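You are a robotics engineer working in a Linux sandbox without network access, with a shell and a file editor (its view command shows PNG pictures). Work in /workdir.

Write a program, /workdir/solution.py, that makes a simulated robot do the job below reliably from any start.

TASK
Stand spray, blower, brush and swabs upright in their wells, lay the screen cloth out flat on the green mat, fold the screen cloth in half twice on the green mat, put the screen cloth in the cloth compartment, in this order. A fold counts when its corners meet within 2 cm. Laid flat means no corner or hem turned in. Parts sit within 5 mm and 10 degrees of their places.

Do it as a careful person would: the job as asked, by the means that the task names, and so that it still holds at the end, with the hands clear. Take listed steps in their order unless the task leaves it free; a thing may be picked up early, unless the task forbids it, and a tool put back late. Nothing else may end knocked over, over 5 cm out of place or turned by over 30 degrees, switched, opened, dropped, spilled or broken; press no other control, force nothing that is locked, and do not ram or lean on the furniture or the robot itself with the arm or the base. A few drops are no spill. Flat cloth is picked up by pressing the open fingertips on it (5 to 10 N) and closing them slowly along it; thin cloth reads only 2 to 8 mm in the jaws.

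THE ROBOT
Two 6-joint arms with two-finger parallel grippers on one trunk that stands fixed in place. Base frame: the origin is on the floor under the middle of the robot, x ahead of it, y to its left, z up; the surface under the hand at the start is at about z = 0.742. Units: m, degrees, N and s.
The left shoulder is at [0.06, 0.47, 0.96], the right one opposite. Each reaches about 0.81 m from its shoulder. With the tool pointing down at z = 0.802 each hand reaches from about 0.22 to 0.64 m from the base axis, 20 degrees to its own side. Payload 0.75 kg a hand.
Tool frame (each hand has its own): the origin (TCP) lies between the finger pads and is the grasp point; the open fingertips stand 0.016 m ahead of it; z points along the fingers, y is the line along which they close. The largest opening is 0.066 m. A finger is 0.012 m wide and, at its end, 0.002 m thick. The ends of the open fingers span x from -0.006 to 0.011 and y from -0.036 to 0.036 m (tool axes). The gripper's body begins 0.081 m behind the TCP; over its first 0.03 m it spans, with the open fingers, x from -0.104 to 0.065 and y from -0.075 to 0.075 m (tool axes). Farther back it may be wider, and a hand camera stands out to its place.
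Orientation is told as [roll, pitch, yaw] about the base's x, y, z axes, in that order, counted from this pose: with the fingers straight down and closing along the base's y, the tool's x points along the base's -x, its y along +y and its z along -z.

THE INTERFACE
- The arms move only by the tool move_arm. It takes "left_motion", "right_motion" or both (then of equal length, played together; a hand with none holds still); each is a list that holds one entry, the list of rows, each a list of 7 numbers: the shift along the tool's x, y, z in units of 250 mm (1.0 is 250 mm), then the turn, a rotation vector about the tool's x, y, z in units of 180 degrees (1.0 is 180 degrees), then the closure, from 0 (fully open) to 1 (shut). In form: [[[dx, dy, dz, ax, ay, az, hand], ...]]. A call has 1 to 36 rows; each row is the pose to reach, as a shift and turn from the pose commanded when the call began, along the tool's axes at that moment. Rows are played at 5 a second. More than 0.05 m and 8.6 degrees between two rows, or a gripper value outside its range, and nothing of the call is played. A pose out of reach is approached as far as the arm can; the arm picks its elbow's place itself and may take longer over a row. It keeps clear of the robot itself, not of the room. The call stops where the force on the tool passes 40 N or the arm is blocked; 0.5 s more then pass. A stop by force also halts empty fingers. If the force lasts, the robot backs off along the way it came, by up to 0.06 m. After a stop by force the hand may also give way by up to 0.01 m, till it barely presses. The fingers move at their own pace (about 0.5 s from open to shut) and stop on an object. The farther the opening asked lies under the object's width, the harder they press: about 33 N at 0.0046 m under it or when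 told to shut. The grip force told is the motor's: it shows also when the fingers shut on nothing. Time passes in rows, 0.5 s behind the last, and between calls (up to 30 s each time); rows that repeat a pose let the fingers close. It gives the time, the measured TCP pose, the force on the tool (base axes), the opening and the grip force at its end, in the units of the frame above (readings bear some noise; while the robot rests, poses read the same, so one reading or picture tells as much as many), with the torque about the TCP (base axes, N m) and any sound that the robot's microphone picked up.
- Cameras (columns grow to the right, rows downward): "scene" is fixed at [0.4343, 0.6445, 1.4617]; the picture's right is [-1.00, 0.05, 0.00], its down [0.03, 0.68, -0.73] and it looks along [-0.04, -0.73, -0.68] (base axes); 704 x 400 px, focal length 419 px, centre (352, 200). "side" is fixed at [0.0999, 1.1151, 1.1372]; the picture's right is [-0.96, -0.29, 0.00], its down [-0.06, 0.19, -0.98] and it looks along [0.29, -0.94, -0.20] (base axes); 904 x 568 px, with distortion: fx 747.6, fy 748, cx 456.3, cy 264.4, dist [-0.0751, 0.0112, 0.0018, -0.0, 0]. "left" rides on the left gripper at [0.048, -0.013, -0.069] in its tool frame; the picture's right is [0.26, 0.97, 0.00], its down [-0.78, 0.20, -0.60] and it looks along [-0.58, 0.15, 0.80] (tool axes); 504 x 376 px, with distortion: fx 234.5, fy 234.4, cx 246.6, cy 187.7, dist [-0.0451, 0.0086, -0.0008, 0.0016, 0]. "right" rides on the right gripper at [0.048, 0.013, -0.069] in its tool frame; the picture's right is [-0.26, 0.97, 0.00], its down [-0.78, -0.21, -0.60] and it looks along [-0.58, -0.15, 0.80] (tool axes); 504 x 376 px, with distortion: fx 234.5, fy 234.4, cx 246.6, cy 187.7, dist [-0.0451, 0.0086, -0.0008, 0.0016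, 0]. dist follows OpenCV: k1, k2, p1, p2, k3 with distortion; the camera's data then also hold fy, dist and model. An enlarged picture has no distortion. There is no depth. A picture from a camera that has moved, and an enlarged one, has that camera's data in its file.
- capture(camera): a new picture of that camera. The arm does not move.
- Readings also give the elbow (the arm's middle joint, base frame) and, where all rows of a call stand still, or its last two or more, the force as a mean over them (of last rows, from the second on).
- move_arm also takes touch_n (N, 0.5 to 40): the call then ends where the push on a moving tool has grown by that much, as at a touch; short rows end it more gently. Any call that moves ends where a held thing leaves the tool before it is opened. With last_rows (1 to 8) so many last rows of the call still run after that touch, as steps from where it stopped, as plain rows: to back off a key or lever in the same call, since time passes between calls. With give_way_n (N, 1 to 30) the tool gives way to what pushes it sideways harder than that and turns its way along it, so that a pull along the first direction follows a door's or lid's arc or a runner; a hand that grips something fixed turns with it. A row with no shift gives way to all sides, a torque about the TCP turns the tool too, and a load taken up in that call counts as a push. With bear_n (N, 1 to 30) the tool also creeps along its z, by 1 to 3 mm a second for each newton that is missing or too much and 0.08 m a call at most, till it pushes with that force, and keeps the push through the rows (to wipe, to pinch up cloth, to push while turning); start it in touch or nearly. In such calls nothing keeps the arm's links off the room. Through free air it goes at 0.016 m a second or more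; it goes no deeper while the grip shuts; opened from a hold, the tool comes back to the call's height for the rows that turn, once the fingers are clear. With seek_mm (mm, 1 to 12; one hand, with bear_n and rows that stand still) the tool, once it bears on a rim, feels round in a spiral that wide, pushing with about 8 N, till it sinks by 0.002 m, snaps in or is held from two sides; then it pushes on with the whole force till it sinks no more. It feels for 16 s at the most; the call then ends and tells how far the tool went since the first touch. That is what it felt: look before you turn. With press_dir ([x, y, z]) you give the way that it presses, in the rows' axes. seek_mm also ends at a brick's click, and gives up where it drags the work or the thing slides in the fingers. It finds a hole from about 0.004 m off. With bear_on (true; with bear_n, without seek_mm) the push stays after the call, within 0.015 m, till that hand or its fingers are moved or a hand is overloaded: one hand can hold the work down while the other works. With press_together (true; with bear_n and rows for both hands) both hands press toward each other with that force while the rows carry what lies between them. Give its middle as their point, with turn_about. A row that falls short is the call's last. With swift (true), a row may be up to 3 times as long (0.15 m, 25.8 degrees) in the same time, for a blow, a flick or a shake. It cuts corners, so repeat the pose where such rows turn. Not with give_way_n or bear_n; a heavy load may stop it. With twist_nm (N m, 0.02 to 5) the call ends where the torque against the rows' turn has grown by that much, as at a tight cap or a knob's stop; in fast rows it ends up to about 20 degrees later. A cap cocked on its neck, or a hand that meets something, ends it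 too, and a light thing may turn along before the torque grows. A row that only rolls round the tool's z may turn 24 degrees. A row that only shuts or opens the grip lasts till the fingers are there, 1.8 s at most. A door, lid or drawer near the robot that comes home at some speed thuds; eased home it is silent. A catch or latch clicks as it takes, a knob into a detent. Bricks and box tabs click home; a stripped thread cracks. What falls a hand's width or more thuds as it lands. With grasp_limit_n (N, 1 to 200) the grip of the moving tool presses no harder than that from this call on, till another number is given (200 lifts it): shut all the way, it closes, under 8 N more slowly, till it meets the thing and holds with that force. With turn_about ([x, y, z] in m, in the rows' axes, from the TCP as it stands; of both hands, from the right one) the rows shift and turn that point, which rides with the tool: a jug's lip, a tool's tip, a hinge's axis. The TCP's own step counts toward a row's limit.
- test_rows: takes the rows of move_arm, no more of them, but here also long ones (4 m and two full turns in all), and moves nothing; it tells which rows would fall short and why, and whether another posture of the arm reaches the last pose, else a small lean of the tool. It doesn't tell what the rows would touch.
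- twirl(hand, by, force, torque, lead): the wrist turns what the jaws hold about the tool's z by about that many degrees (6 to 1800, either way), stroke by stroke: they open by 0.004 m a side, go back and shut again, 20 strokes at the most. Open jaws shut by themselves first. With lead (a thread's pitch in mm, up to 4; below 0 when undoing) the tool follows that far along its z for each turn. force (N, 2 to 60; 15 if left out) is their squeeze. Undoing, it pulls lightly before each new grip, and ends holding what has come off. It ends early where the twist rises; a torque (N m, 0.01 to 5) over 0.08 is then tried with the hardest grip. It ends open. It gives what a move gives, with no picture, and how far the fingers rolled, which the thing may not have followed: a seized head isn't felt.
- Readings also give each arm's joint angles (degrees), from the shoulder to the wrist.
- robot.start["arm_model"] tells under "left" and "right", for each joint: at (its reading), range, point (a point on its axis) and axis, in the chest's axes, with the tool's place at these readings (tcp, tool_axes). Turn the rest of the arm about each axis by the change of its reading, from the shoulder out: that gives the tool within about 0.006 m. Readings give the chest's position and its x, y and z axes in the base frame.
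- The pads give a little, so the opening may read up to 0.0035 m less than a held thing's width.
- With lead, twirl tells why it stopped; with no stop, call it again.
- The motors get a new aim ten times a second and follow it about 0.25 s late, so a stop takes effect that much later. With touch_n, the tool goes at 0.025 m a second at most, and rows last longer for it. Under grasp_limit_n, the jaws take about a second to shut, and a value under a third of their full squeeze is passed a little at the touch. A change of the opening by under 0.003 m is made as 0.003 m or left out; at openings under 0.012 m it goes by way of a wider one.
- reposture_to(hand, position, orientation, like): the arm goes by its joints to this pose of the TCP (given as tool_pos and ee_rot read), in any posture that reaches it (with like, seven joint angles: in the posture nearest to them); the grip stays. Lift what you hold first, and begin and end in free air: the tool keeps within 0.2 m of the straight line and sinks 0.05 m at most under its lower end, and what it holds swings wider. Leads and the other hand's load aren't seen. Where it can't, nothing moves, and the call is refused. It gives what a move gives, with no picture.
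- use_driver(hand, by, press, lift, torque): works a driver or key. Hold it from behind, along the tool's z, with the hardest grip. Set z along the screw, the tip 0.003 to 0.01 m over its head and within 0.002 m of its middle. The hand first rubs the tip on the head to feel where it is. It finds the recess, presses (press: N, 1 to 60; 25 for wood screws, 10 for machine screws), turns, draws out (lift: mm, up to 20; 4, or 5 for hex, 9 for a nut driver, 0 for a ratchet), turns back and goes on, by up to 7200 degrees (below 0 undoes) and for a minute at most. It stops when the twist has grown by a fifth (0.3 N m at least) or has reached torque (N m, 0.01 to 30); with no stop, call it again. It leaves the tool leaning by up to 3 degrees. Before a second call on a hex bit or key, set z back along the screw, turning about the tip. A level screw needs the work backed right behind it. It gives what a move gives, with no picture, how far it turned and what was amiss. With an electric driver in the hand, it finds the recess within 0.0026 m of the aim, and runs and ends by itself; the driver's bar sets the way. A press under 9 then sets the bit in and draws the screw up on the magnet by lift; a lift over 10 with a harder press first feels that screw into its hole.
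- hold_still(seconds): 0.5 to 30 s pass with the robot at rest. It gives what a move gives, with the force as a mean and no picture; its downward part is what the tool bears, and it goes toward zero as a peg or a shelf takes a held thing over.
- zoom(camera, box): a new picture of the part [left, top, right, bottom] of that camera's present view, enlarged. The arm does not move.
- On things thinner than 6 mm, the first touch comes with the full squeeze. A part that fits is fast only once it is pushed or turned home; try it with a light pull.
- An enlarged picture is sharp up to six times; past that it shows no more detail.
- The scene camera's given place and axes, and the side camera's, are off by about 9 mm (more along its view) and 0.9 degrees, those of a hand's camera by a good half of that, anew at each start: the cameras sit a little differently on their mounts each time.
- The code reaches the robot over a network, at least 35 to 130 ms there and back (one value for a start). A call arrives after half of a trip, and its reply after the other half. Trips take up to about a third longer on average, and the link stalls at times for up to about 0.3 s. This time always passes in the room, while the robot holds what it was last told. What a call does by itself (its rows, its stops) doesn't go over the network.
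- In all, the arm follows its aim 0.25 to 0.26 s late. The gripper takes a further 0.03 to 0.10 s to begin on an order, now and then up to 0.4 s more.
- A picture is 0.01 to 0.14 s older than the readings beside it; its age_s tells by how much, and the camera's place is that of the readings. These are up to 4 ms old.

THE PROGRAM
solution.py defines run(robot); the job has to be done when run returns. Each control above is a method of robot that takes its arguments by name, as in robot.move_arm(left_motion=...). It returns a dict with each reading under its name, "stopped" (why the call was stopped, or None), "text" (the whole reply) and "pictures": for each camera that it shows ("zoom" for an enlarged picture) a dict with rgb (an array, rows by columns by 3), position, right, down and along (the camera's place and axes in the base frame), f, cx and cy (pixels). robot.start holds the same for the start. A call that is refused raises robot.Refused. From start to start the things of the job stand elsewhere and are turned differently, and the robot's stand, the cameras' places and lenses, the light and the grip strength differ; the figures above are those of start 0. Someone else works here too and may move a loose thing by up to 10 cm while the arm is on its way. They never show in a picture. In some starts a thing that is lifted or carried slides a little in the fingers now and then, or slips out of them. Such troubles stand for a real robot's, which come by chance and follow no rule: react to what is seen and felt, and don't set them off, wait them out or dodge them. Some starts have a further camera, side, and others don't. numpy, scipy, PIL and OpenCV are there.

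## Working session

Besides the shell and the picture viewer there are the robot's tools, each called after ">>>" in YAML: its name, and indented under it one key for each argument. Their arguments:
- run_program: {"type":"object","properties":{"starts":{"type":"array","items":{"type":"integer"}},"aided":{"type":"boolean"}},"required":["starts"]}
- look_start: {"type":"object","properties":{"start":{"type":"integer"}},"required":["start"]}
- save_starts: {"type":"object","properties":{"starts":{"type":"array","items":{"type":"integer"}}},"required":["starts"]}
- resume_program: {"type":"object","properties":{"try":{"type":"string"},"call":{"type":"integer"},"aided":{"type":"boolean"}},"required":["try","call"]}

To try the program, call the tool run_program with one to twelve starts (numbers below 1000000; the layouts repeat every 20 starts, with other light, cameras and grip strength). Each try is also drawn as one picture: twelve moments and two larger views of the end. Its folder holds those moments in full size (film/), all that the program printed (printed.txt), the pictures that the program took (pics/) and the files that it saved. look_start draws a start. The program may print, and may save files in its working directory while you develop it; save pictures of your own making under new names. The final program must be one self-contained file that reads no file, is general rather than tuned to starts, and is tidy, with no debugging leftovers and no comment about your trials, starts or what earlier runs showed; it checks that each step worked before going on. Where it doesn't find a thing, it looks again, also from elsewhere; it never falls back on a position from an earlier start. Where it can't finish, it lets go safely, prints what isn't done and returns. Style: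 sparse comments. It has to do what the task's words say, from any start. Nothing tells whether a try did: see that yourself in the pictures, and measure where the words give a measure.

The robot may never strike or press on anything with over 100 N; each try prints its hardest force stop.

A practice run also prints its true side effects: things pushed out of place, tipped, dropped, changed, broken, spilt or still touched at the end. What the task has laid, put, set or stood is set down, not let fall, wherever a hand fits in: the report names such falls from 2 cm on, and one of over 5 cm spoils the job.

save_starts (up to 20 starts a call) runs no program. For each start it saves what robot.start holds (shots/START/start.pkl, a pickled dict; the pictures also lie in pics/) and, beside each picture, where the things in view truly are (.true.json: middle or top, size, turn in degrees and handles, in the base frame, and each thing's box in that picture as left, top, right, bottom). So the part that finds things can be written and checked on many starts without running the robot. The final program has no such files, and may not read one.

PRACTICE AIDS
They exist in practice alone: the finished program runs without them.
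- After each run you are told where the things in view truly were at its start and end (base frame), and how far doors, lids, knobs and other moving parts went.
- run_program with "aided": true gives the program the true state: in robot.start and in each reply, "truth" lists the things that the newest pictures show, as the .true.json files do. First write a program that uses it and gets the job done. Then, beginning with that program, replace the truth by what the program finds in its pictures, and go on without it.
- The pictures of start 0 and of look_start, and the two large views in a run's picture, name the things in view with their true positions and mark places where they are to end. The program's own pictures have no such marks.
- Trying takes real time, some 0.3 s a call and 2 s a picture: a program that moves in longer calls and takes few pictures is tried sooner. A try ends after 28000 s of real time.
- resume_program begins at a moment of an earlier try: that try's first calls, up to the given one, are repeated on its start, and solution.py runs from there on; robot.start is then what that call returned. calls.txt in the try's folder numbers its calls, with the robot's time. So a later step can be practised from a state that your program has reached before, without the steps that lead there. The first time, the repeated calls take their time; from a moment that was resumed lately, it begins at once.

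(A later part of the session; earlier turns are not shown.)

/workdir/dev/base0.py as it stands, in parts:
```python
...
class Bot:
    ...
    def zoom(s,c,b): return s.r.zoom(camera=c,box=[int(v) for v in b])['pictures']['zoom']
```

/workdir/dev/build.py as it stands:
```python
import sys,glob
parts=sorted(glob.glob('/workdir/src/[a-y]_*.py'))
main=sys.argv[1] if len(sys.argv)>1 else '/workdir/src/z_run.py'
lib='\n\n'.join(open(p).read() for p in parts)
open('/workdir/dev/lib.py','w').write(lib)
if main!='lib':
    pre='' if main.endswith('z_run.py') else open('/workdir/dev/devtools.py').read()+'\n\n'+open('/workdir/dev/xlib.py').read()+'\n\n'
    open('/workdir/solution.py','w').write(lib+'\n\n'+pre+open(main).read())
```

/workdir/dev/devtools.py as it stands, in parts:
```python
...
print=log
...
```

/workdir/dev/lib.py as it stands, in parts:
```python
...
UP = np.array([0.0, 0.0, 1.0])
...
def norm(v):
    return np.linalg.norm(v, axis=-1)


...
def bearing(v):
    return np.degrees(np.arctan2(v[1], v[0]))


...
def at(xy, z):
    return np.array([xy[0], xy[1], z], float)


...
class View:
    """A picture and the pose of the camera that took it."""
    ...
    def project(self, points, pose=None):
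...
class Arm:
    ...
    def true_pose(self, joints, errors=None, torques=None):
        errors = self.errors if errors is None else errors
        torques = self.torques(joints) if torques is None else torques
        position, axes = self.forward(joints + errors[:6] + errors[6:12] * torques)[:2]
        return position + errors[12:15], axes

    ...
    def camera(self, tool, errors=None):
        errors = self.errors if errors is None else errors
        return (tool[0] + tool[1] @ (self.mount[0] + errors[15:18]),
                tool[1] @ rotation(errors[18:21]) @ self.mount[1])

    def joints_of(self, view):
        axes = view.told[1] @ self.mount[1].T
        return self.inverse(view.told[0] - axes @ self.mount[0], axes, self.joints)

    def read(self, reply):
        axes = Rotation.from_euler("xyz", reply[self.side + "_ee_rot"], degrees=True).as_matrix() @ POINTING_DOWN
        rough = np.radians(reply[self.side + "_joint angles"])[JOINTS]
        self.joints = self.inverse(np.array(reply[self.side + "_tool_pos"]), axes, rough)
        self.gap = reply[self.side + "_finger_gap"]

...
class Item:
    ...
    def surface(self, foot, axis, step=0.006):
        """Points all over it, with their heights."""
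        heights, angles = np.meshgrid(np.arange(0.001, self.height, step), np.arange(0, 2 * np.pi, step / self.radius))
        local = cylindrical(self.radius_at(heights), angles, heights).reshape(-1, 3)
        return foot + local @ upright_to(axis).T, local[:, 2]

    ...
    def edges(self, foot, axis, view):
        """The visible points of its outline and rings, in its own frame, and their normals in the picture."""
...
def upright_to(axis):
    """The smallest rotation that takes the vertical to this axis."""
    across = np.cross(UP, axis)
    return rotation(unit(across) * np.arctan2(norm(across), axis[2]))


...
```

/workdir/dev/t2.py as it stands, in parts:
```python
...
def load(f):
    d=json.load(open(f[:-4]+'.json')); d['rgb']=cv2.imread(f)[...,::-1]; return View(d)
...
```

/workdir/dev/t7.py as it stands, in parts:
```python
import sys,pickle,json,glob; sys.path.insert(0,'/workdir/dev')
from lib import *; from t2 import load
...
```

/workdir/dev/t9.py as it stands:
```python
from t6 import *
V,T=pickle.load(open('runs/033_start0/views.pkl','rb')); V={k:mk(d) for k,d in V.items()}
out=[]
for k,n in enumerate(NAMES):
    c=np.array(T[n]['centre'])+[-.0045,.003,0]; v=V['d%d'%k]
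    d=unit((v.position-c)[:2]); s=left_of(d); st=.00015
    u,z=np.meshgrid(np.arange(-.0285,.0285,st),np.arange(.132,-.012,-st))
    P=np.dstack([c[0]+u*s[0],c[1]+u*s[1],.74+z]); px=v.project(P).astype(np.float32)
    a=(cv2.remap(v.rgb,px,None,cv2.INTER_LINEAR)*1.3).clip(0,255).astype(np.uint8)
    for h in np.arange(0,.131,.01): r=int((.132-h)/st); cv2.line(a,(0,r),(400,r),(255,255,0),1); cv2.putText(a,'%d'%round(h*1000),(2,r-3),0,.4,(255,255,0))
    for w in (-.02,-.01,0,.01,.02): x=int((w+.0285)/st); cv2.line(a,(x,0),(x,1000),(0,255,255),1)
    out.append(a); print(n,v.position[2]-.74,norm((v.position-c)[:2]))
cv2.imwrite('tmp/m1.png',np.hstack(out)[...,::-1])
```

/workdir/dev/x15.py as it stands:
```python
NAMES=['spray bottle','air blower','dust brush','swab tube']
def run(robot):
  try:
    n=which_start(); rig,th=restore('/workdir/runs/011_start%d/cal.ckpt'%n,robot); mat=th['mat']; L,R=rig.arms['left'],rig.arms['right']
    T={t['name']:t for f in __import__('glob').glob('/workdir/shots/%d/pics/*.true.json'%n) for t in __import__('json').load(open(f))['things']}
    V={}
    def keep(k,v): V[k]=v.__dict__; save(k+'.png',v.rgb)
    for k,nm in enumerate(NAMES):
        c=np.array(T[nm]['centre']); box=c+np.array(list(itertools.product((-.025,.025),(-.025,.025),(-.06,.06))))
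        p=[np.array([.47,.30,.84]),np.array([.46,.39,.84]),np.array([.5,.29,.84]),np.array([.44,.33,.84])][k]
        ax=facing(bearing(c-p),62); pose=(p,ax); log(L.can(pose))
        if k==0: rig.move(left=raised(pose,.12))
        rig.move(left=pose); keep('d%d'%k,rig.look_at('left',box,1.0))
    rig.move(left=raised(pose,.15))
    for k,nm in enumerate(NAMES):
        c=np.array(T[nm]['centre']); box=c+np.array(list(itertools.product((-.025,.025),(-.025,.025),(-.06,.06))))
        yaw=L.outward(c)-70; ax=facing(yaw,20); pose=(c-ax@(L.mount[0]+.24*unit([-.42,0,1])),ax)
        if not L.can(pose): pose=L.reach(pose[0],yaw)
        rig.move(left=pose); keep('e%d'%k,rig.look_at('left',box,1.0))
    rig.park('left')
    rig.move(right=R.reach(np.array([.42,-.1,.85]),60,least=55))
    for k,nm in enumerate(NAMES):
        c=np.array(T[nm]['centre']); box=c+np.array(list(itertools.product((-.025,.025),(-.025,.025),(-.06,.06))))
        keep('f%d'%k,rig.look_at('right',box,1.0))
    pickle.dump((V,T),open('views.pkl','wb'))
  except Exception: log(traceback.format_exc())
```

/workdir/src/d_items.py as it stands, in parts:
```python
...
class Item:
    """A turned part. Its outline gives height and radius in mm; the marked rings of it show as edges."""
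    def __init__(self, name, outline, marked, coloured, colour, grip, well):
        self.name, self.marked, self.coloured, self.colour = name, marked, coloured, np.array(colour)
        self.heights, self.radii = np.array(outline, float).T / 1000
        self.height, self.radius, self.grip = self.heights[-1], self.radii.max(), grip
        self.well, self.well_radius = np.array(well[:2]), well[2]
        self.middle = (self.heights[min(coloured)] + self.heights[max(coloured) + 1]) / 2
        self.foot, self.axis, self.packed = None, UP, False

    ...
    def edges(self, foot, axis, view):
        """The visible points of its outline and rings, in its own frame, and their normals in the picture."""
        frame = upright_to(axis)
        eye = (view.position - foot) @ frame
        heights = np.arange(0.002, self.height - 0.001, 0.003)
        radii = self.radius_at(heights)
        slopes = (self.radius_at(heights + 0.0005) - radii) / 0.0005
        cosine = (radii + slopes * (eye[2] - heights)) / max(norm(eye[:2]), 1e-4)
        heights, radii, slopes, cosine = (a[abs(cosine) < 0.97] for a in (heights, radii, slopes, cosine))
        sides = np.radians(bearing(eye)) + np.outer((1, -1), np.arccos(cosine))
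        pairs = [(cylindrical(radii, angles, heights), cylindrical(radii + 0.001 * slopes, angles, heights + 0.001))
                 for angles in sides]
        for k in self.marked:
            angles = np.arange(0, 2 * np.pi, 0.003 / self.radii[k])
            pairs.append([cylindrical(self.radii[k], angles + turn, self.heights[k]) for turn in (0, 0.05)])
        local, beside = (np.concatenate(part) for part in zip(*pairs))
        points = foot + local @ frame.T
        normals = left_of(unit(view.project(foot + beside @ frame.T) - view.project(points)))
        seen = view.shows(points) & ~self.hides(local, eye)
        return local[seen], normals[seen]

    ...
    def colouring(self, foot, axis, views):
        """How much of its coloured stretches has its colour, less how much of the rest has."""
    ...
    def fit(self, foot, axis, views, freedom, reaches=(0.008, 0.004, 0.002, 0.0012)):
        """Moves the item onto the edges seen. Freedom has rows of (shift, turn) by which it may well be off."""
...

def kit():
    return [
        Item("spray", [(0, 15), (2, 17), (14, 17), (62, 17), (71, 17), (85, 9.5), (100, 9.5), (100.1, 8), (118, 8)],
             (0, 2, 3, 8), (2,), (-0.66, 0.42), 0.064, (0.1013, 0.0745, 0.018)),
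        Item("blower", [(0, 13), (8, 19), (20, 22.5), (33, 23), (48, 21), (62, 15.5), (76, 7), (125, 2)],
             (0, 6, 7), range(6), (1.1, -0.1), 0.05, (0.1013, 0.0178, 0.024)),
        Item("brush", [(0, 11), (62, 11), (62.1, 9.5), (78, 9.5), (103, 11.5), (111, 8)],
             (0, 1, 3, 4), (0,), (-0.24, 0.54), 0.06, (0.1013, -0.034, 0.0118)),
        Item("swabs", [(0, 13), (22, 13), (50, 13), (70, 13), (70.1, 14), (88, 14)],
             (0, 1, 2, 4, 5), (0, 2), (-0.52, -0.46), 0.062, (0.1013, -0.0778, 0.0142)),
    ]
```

View /workdir/tmp/m1.png

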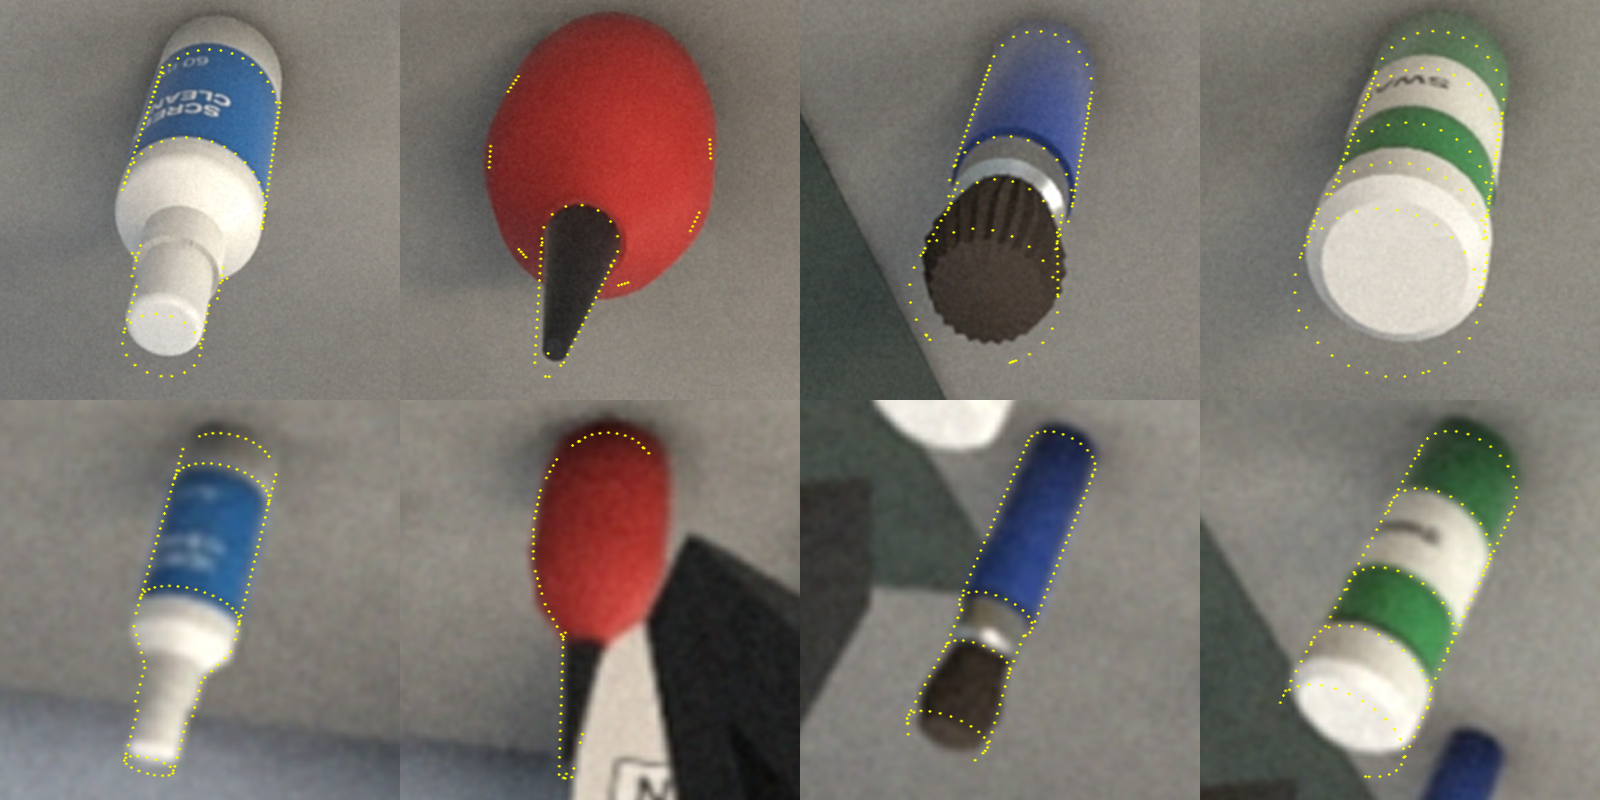

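```bash
cd /workdir; ls runs/033_start0/pics | head -40; cat runs/033_start0/pics/$(ls runs/033_start0/pics | grep json | tail -1); cat > dev/off.py <<'E'
import sys,pickle,json,glob,time; sys.path.insert(0,'/workdir/dev')
from lib import *
np.set_printoptions(linewidth=200, suppress=True, precision=4)
def make(cls,d):
    o=object.__new__(cls); o.__dict__.update(d); return o
def rig_of(ckpt):
    D=pickle.load(open(ckpt,'rb')); rig=make(Rig,D['rig']); rig.arms={k:make(Arm,a) for k,a in rig.arms.items()}; return rig
def view_of(rig,f,side,gap=.066):
    d=json.load(open(f[:-4]+'.json')); d['rgb']=cv2.imread(f)[...,::-1]; v=View(d); a=rig.arms[side]
    v.joints=a.joints_of(v); v.gap=gap; v.balls=[]; v.tool=a.true_pose(v.joints); v.position,v.axes=a.camera(v.tool); v.camera=side; return v
def overlay(it,foot,axis,v,size=300):
    px=v.project(it.surface(foot,axis)[0]); lo,hi=px.min(0).clip(0),np.minimum(px.max(0),v.size); c=(lo+hi)/2; s=size/((hi-lo).max()*1.2)
    M=np.array([[s,0,size/2-s*c[0]],[0,s,size/2-s*c[1]]]); im=cv2.warpAffine(np.ascontiguousarray(v.rgb),M,(size,size),flags=cv2.INTER_CUBIC)
    loc,n=it.edges(foot,axis,v)
    for q in (v.project(foot+loc@upright_to(axis).T)-c)*s+size/2: cv2.circle(im,tuple(np.int32(q*16).tolist()),12,(255,255,0),-1,cv2.LINE_AA,4)
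    return im
NAMES=['spray bottle','air blower','dust brush','swab tube']
def truth(n): return {t['name']:t for f in glob.glob('/workdir/shots/%d/pics/*.true.json'%n) for t in json.load(open(f))['things']}
E
sed -i 's/^from t6.*/from off import */; s/^V,T=.*/T=truth(0); rig=rig_of("runs\/011_start0\/cal.ckpt"); F=sorted(glob.glob("runs\/033_start0\/pics\/*zoom.png")); V={"d%d"%k:view_of(rig,f,"left") for k,f in enumerate(F)}; print(F)/' dev/t9.py; python3 dev/t9.py
```

```text
063_zoom.json
063_zoom.png
067_zoom.json
067_zoom.png
069_zoom.json
069_zoom.png
071_zoom.json
071_zoom.png
074_zoom.json
074_zoom.png
078_zoom.json
078_zoom.png
080_zoom.json
080_zoom.png
082_zoom.json
082_zoom.png
085_zoom.json
085_zoom.png
{"position": [0.5103, 0.3306, 0.9641], "right": [0.9961, -0.0064, -0.0884], "down": [0.0737, -0.4952, 0.8657], "along": [-0.0492, -0.8687, -0.4929], "f": 695.1, "cx": 379.5, "cy": 363.2, "age_s": 0.095}['runs/033_start0/pics/063_zoom.png', 'runs/033_start0/pics/067_zoom.png', 'runs/033_start0/pics/069_zoom.png', 'runs/033_start0/pics/071_zoom.png', 'runs/033_start0/pics/074_zoom.png', 'runs/033_start0/pics/078_zoom.png', 'runs/033_start0/pics/080_zoom.png', 'runs/033_start0/pics/082_zoom.png', 'runs/033_start0/pics/085_zoom.png']
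spray bottle 0.6595466058093142 0.47580226603947
air blower 0.08937935187611579 0.21839855096660243
dust brush 0.08953772802739046 0.3363238441212621
swab tube 0.08982890474007121 0.19224557852747184
```

View /workdir/tmp/m1.png

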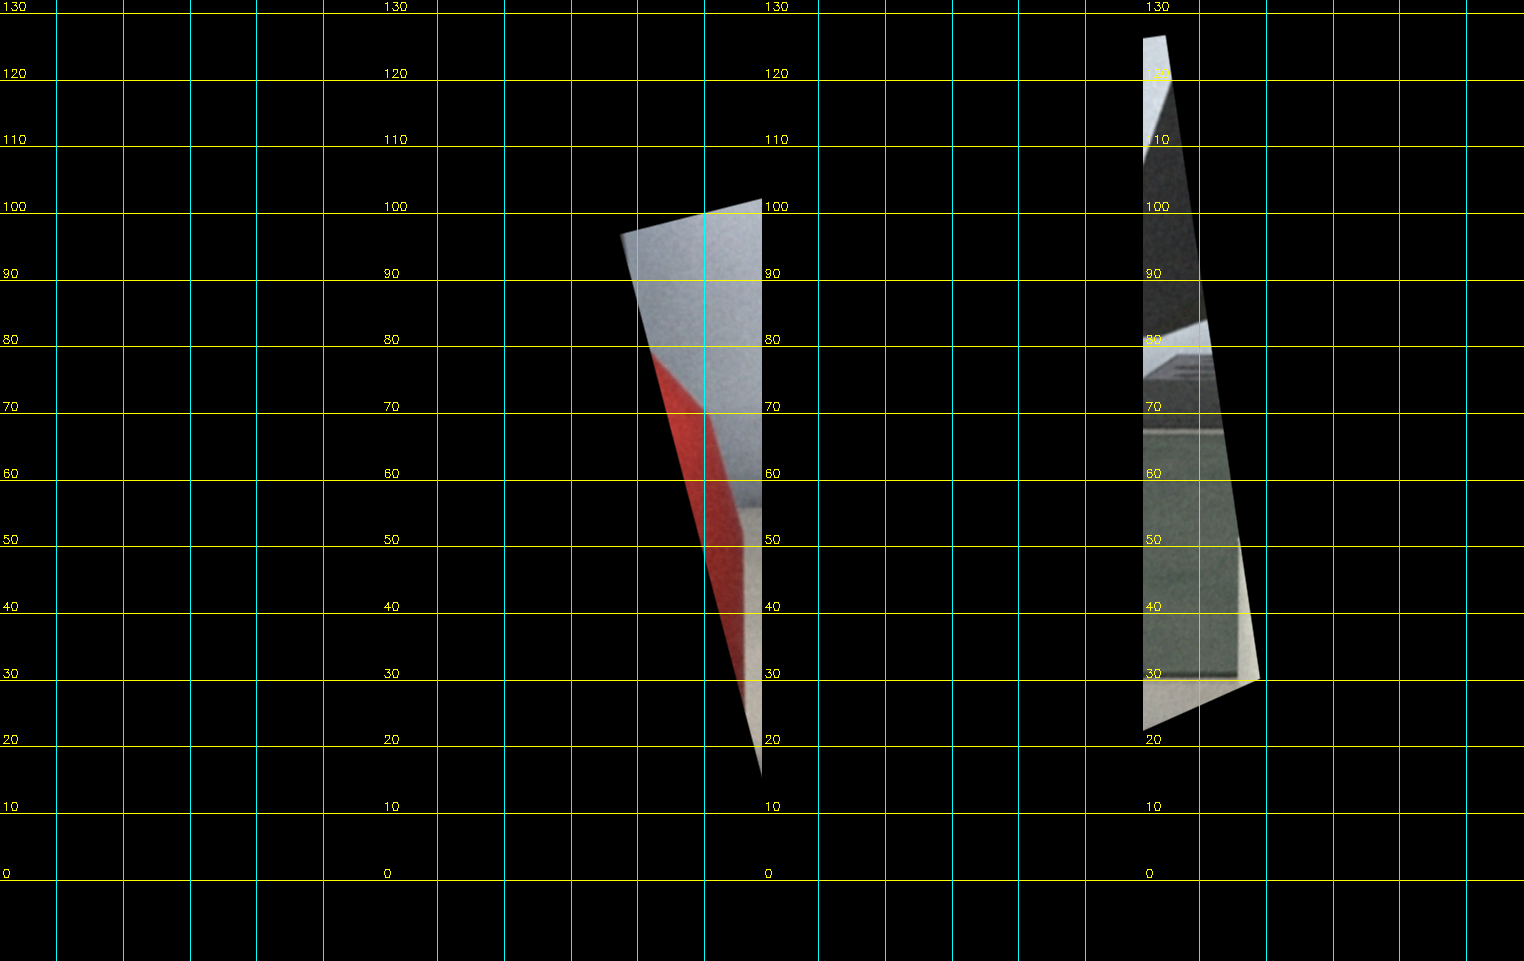

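```bash
cd /workdir; sed -i 's/enumerate(F)}; print(F)/enumerate(F[1:])}/' dev/t9.py; python3 dev/t9.py
```

```text
spray bottle 0.08937935187611579 0.2983019815649935
air blower 0.08953772802739046 0.2526806713035957
dust brush 0.08982890474007121 0.2515490820238309
swab tube 0.0906060262840438 0.24174821558348739
```

View /workdir/tmp/m1.png

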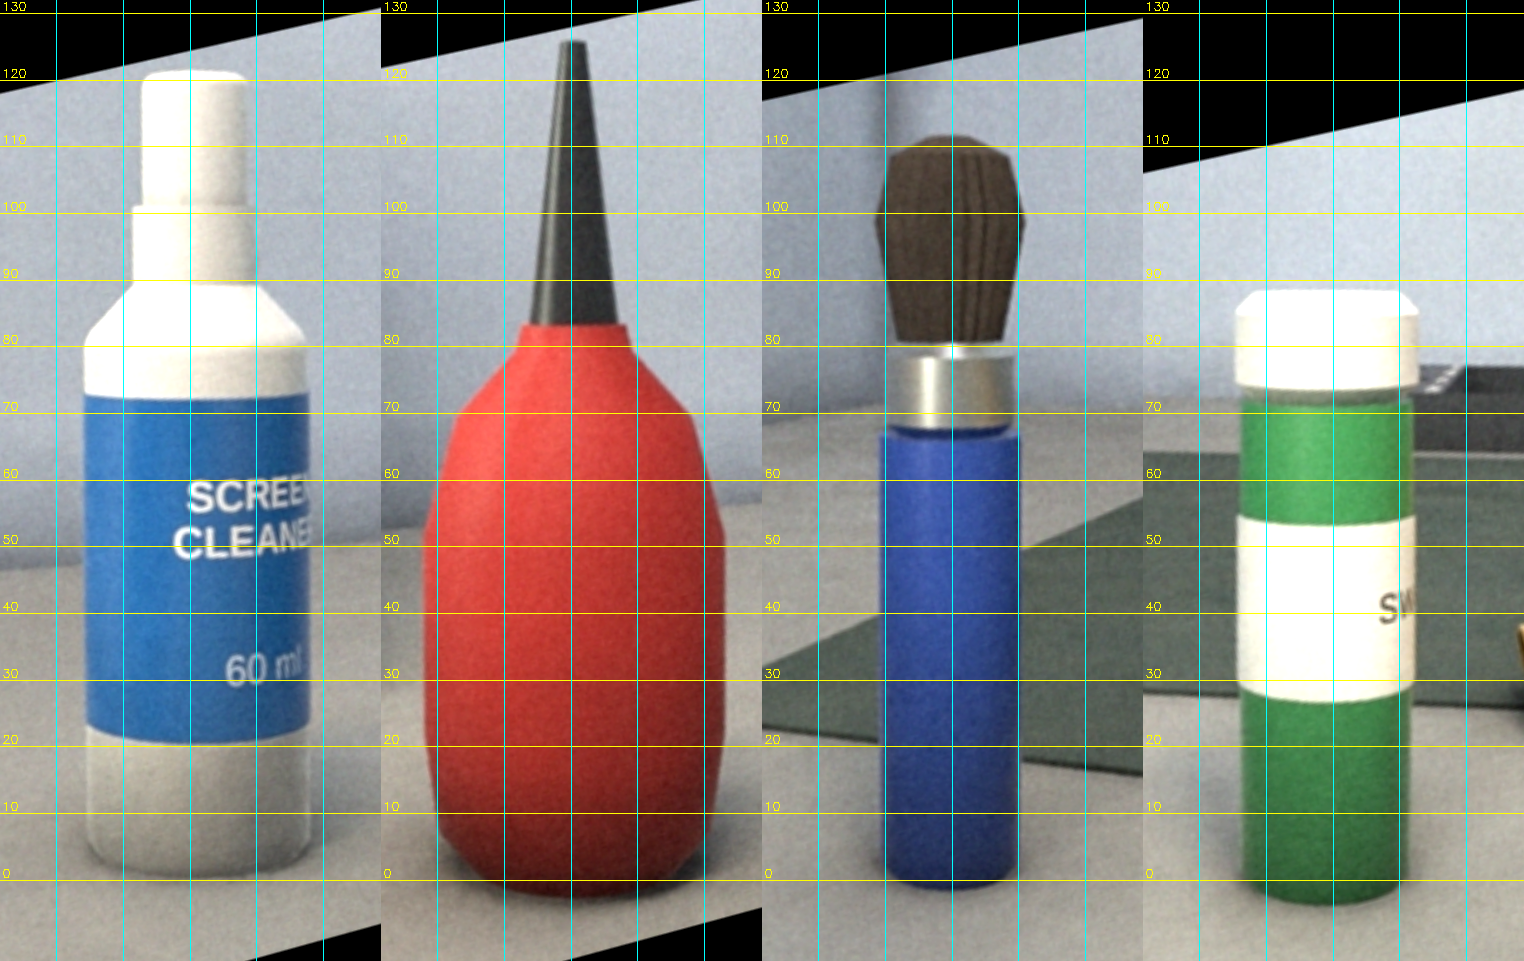

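```bash
cd /workdir; python3 - <<'E'
p='/workdir/src/d_items.py'; s=open(p).read()
i=s.index('def kit():')
s=s[:i]+'''def kit():
    return [
        Item("spray", [(0, 15.5), (1.5, 17), (20, 17), (70, 17), (77, 17), (86, 9.4), (98, 9.4), (98.1, 8), (117, 8), (118, 7)],
             (1, 2, 3, 4, 8), (2,), (-0.66, 0.42), 0.062, (0.1013, 0.0745, 0.018)),
        Item("blower", [(0, 14), (6, 19.5), (20, 23), (50, 23), (68, 18), (78, 9), (82, 8), (82.1, 6.6), (125, 2)],
             (1, 2, 3, 4, 7, 8), range(7), (1.1, -0.1), 0.052, (0.1013, 0.0178, 0.024)),
        Item("brush", [(0, 10), (1, 11), (66, 11), (66.1, 9.7), (78, 9.7), (80, 8.2), (98, 11.4), (108, 9.2), (111, 3)],
             (1, 2, 5, 6, 7), (1,), (-0.24, 0.54), 0.058, (0.1013, -0.034, 0.0118)),
        Item("swabs", [(0, 12), (1, 13), (29, 13.2), (54, 13.2), (73, 13), (73.5, 14), (85, 14), (88, 11)],
             (1, 2, 3, 5, 6), (1, 3), (-0.52, -0.46), 0.058, (0.1013, -0.0778, 0.0142)),
    ]
'''
s=s.replace('''        self.heights, self.radii = np.array(outline, float).T / 1000
''','''        self.heights, self.radii = np.array(outline, float).T / 1000
''')
s=s.replace('''            angles = np.arange(0, 2 * np.pi, 0.003 / self.radii[k])
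''','''            angles = np.arange(0, 2 * np.pi, 0.003 / self.radii[k])
            rises = np.diff(self.radii)[k - 1:k + 1] / np.diff(self.heights)[k - 1:k + 1]
            if len(rises) == 2 and rises[0] > rises[1] > -1 and {k - 1, k} <= set(self.coloured):
                fronts = (norm(eye[:2]) * np.cos(angles - np.radians(bearing(eye)))[:, None]
                          > self.radii[k] + rises * (eye[2] - self.heights[k]))
                angles = angles[fronts[:, 0] != fronts[:, 1]]
''')
open(p,'w').write(s)
E
python3 dev/build.py lib; cat > dev/t8.py <<'E'
from off import *
T=truth(0); rig=rig_of("runs/011_start0/cal.ckpt"); F=sorted(glob.glob("runs/033_start0/pics/*zoom.png"))[1:]
V,_=pickle.load(open('runs/032_start0/views.pkl','rb')); V={k:make(View,d) for k,d in V.items()}
out=[]
for k,(n,it) in enumerate(zip(NAMES,kit())):
    foot=at(np.array(T[n]['centre'][:2]),.74); vs=[V['a%d'%k],view_of(rig,F[4+k],'left'),view_of(rig,F[k],'left'),V['b0']]; row=[]
    for v in vs:
        f,a,s=it.fit(foot,UP,[v],np.eye(6)[:2]*.01); print(n,((f-foot)*1000).round(1),round(s,2),round(it.colouring(f,a,[v]),2),end=' | ')
        f,a,s=it.fit(f,UP,[v],np.eye(6)[:3]*.01); print(((f-foot)*1000).round(1),round(s,2)); row.append(overlay(it,f,a,v))
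    f,a,s=it.fit(foot,UP,vs,np.eye(6)[:3]*.01); print('ALL',((f-foot)*1000).round(1),round(s,2))
    out.append(np.vstack(row[:2]))
cv2.imwrite('tmp/m1.png',np.hstack(out)[...,::-1])
E
python3 dev/t8.py
```

```text
spray bottle [0.5 1.  0. ] 0.16 0.25 | [  4.5  -0.7 -15.9] 0.21
spray bottle [-5.3  6.   0. ] 0.25 0.0 | [-4.9  3.1 -3.8] 0.44
spray bottle [ 6.6 -3.1  0. ] 0.25 0.86 | [ 1.6 -1.   2.7] 0.4
spray bottle [-9.9  5.5  0. ] 0.49 0.79 | [-3.5  3.3 -3.7] 0.47
ALL [-5.   3.1  3.2] 0.25
air blower [-7.4  3.6  0. ] 0.3 0.93 | [-5.5  2.9 -4.5] 0.55
air blower [-5.2  6.3  0. ] 0.23 0.93 | [-5.4  2.6 -4.2] 0.47
air blower [-0.1  0.7  0. ] 0.48 0.96 | [-0.3  0.8  1. ] 0.5
air blower [-10.3   3.9   0. ] 0.42 0.86 | [-2.7  3.1 -6. ] 0.53
ALL [-5.5  2.9 -3.8] 0.43
dust brush [-4.4  2.5  0. ] 0.36 0.54 | [-2.8  1.4 -6.4] 0.51
dust brush [-4.8  3.8  0. ] 0.29 0.82 | [-5.6 -0.  -5.6] 0.46
dust brush [-0.5 -5.1  0. ] 0.28 0.83 | [-1.3 -3.3  0.8] 0.38
dust brush [-2.9  2.   0. ] 0.27 0.83 | [ 17.8 -12.4 -15.3] 0.48
ALL [-4.8  3.1  1.1] 0.27
swab tube [-1.8  0.2  0. ] 0.2 -0.08 | [  2.4  -3.2 -12.8] 0.17
swab tube [-5.4  3.1  0. ] 0.5 0.88 | [-5.9  1.5 -1.9] 0.55
swab tube [-3.  -0.9  0. ] 0.32 0.86 | [-3.5  3.2  1.1] 0.35
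swab tube [-6.4  3.5  0. ] 0.43 0.8 | [-4.5  2.1 -2.4] 0.4
ALL [-5.3  3.1  0.2] 0.32
```

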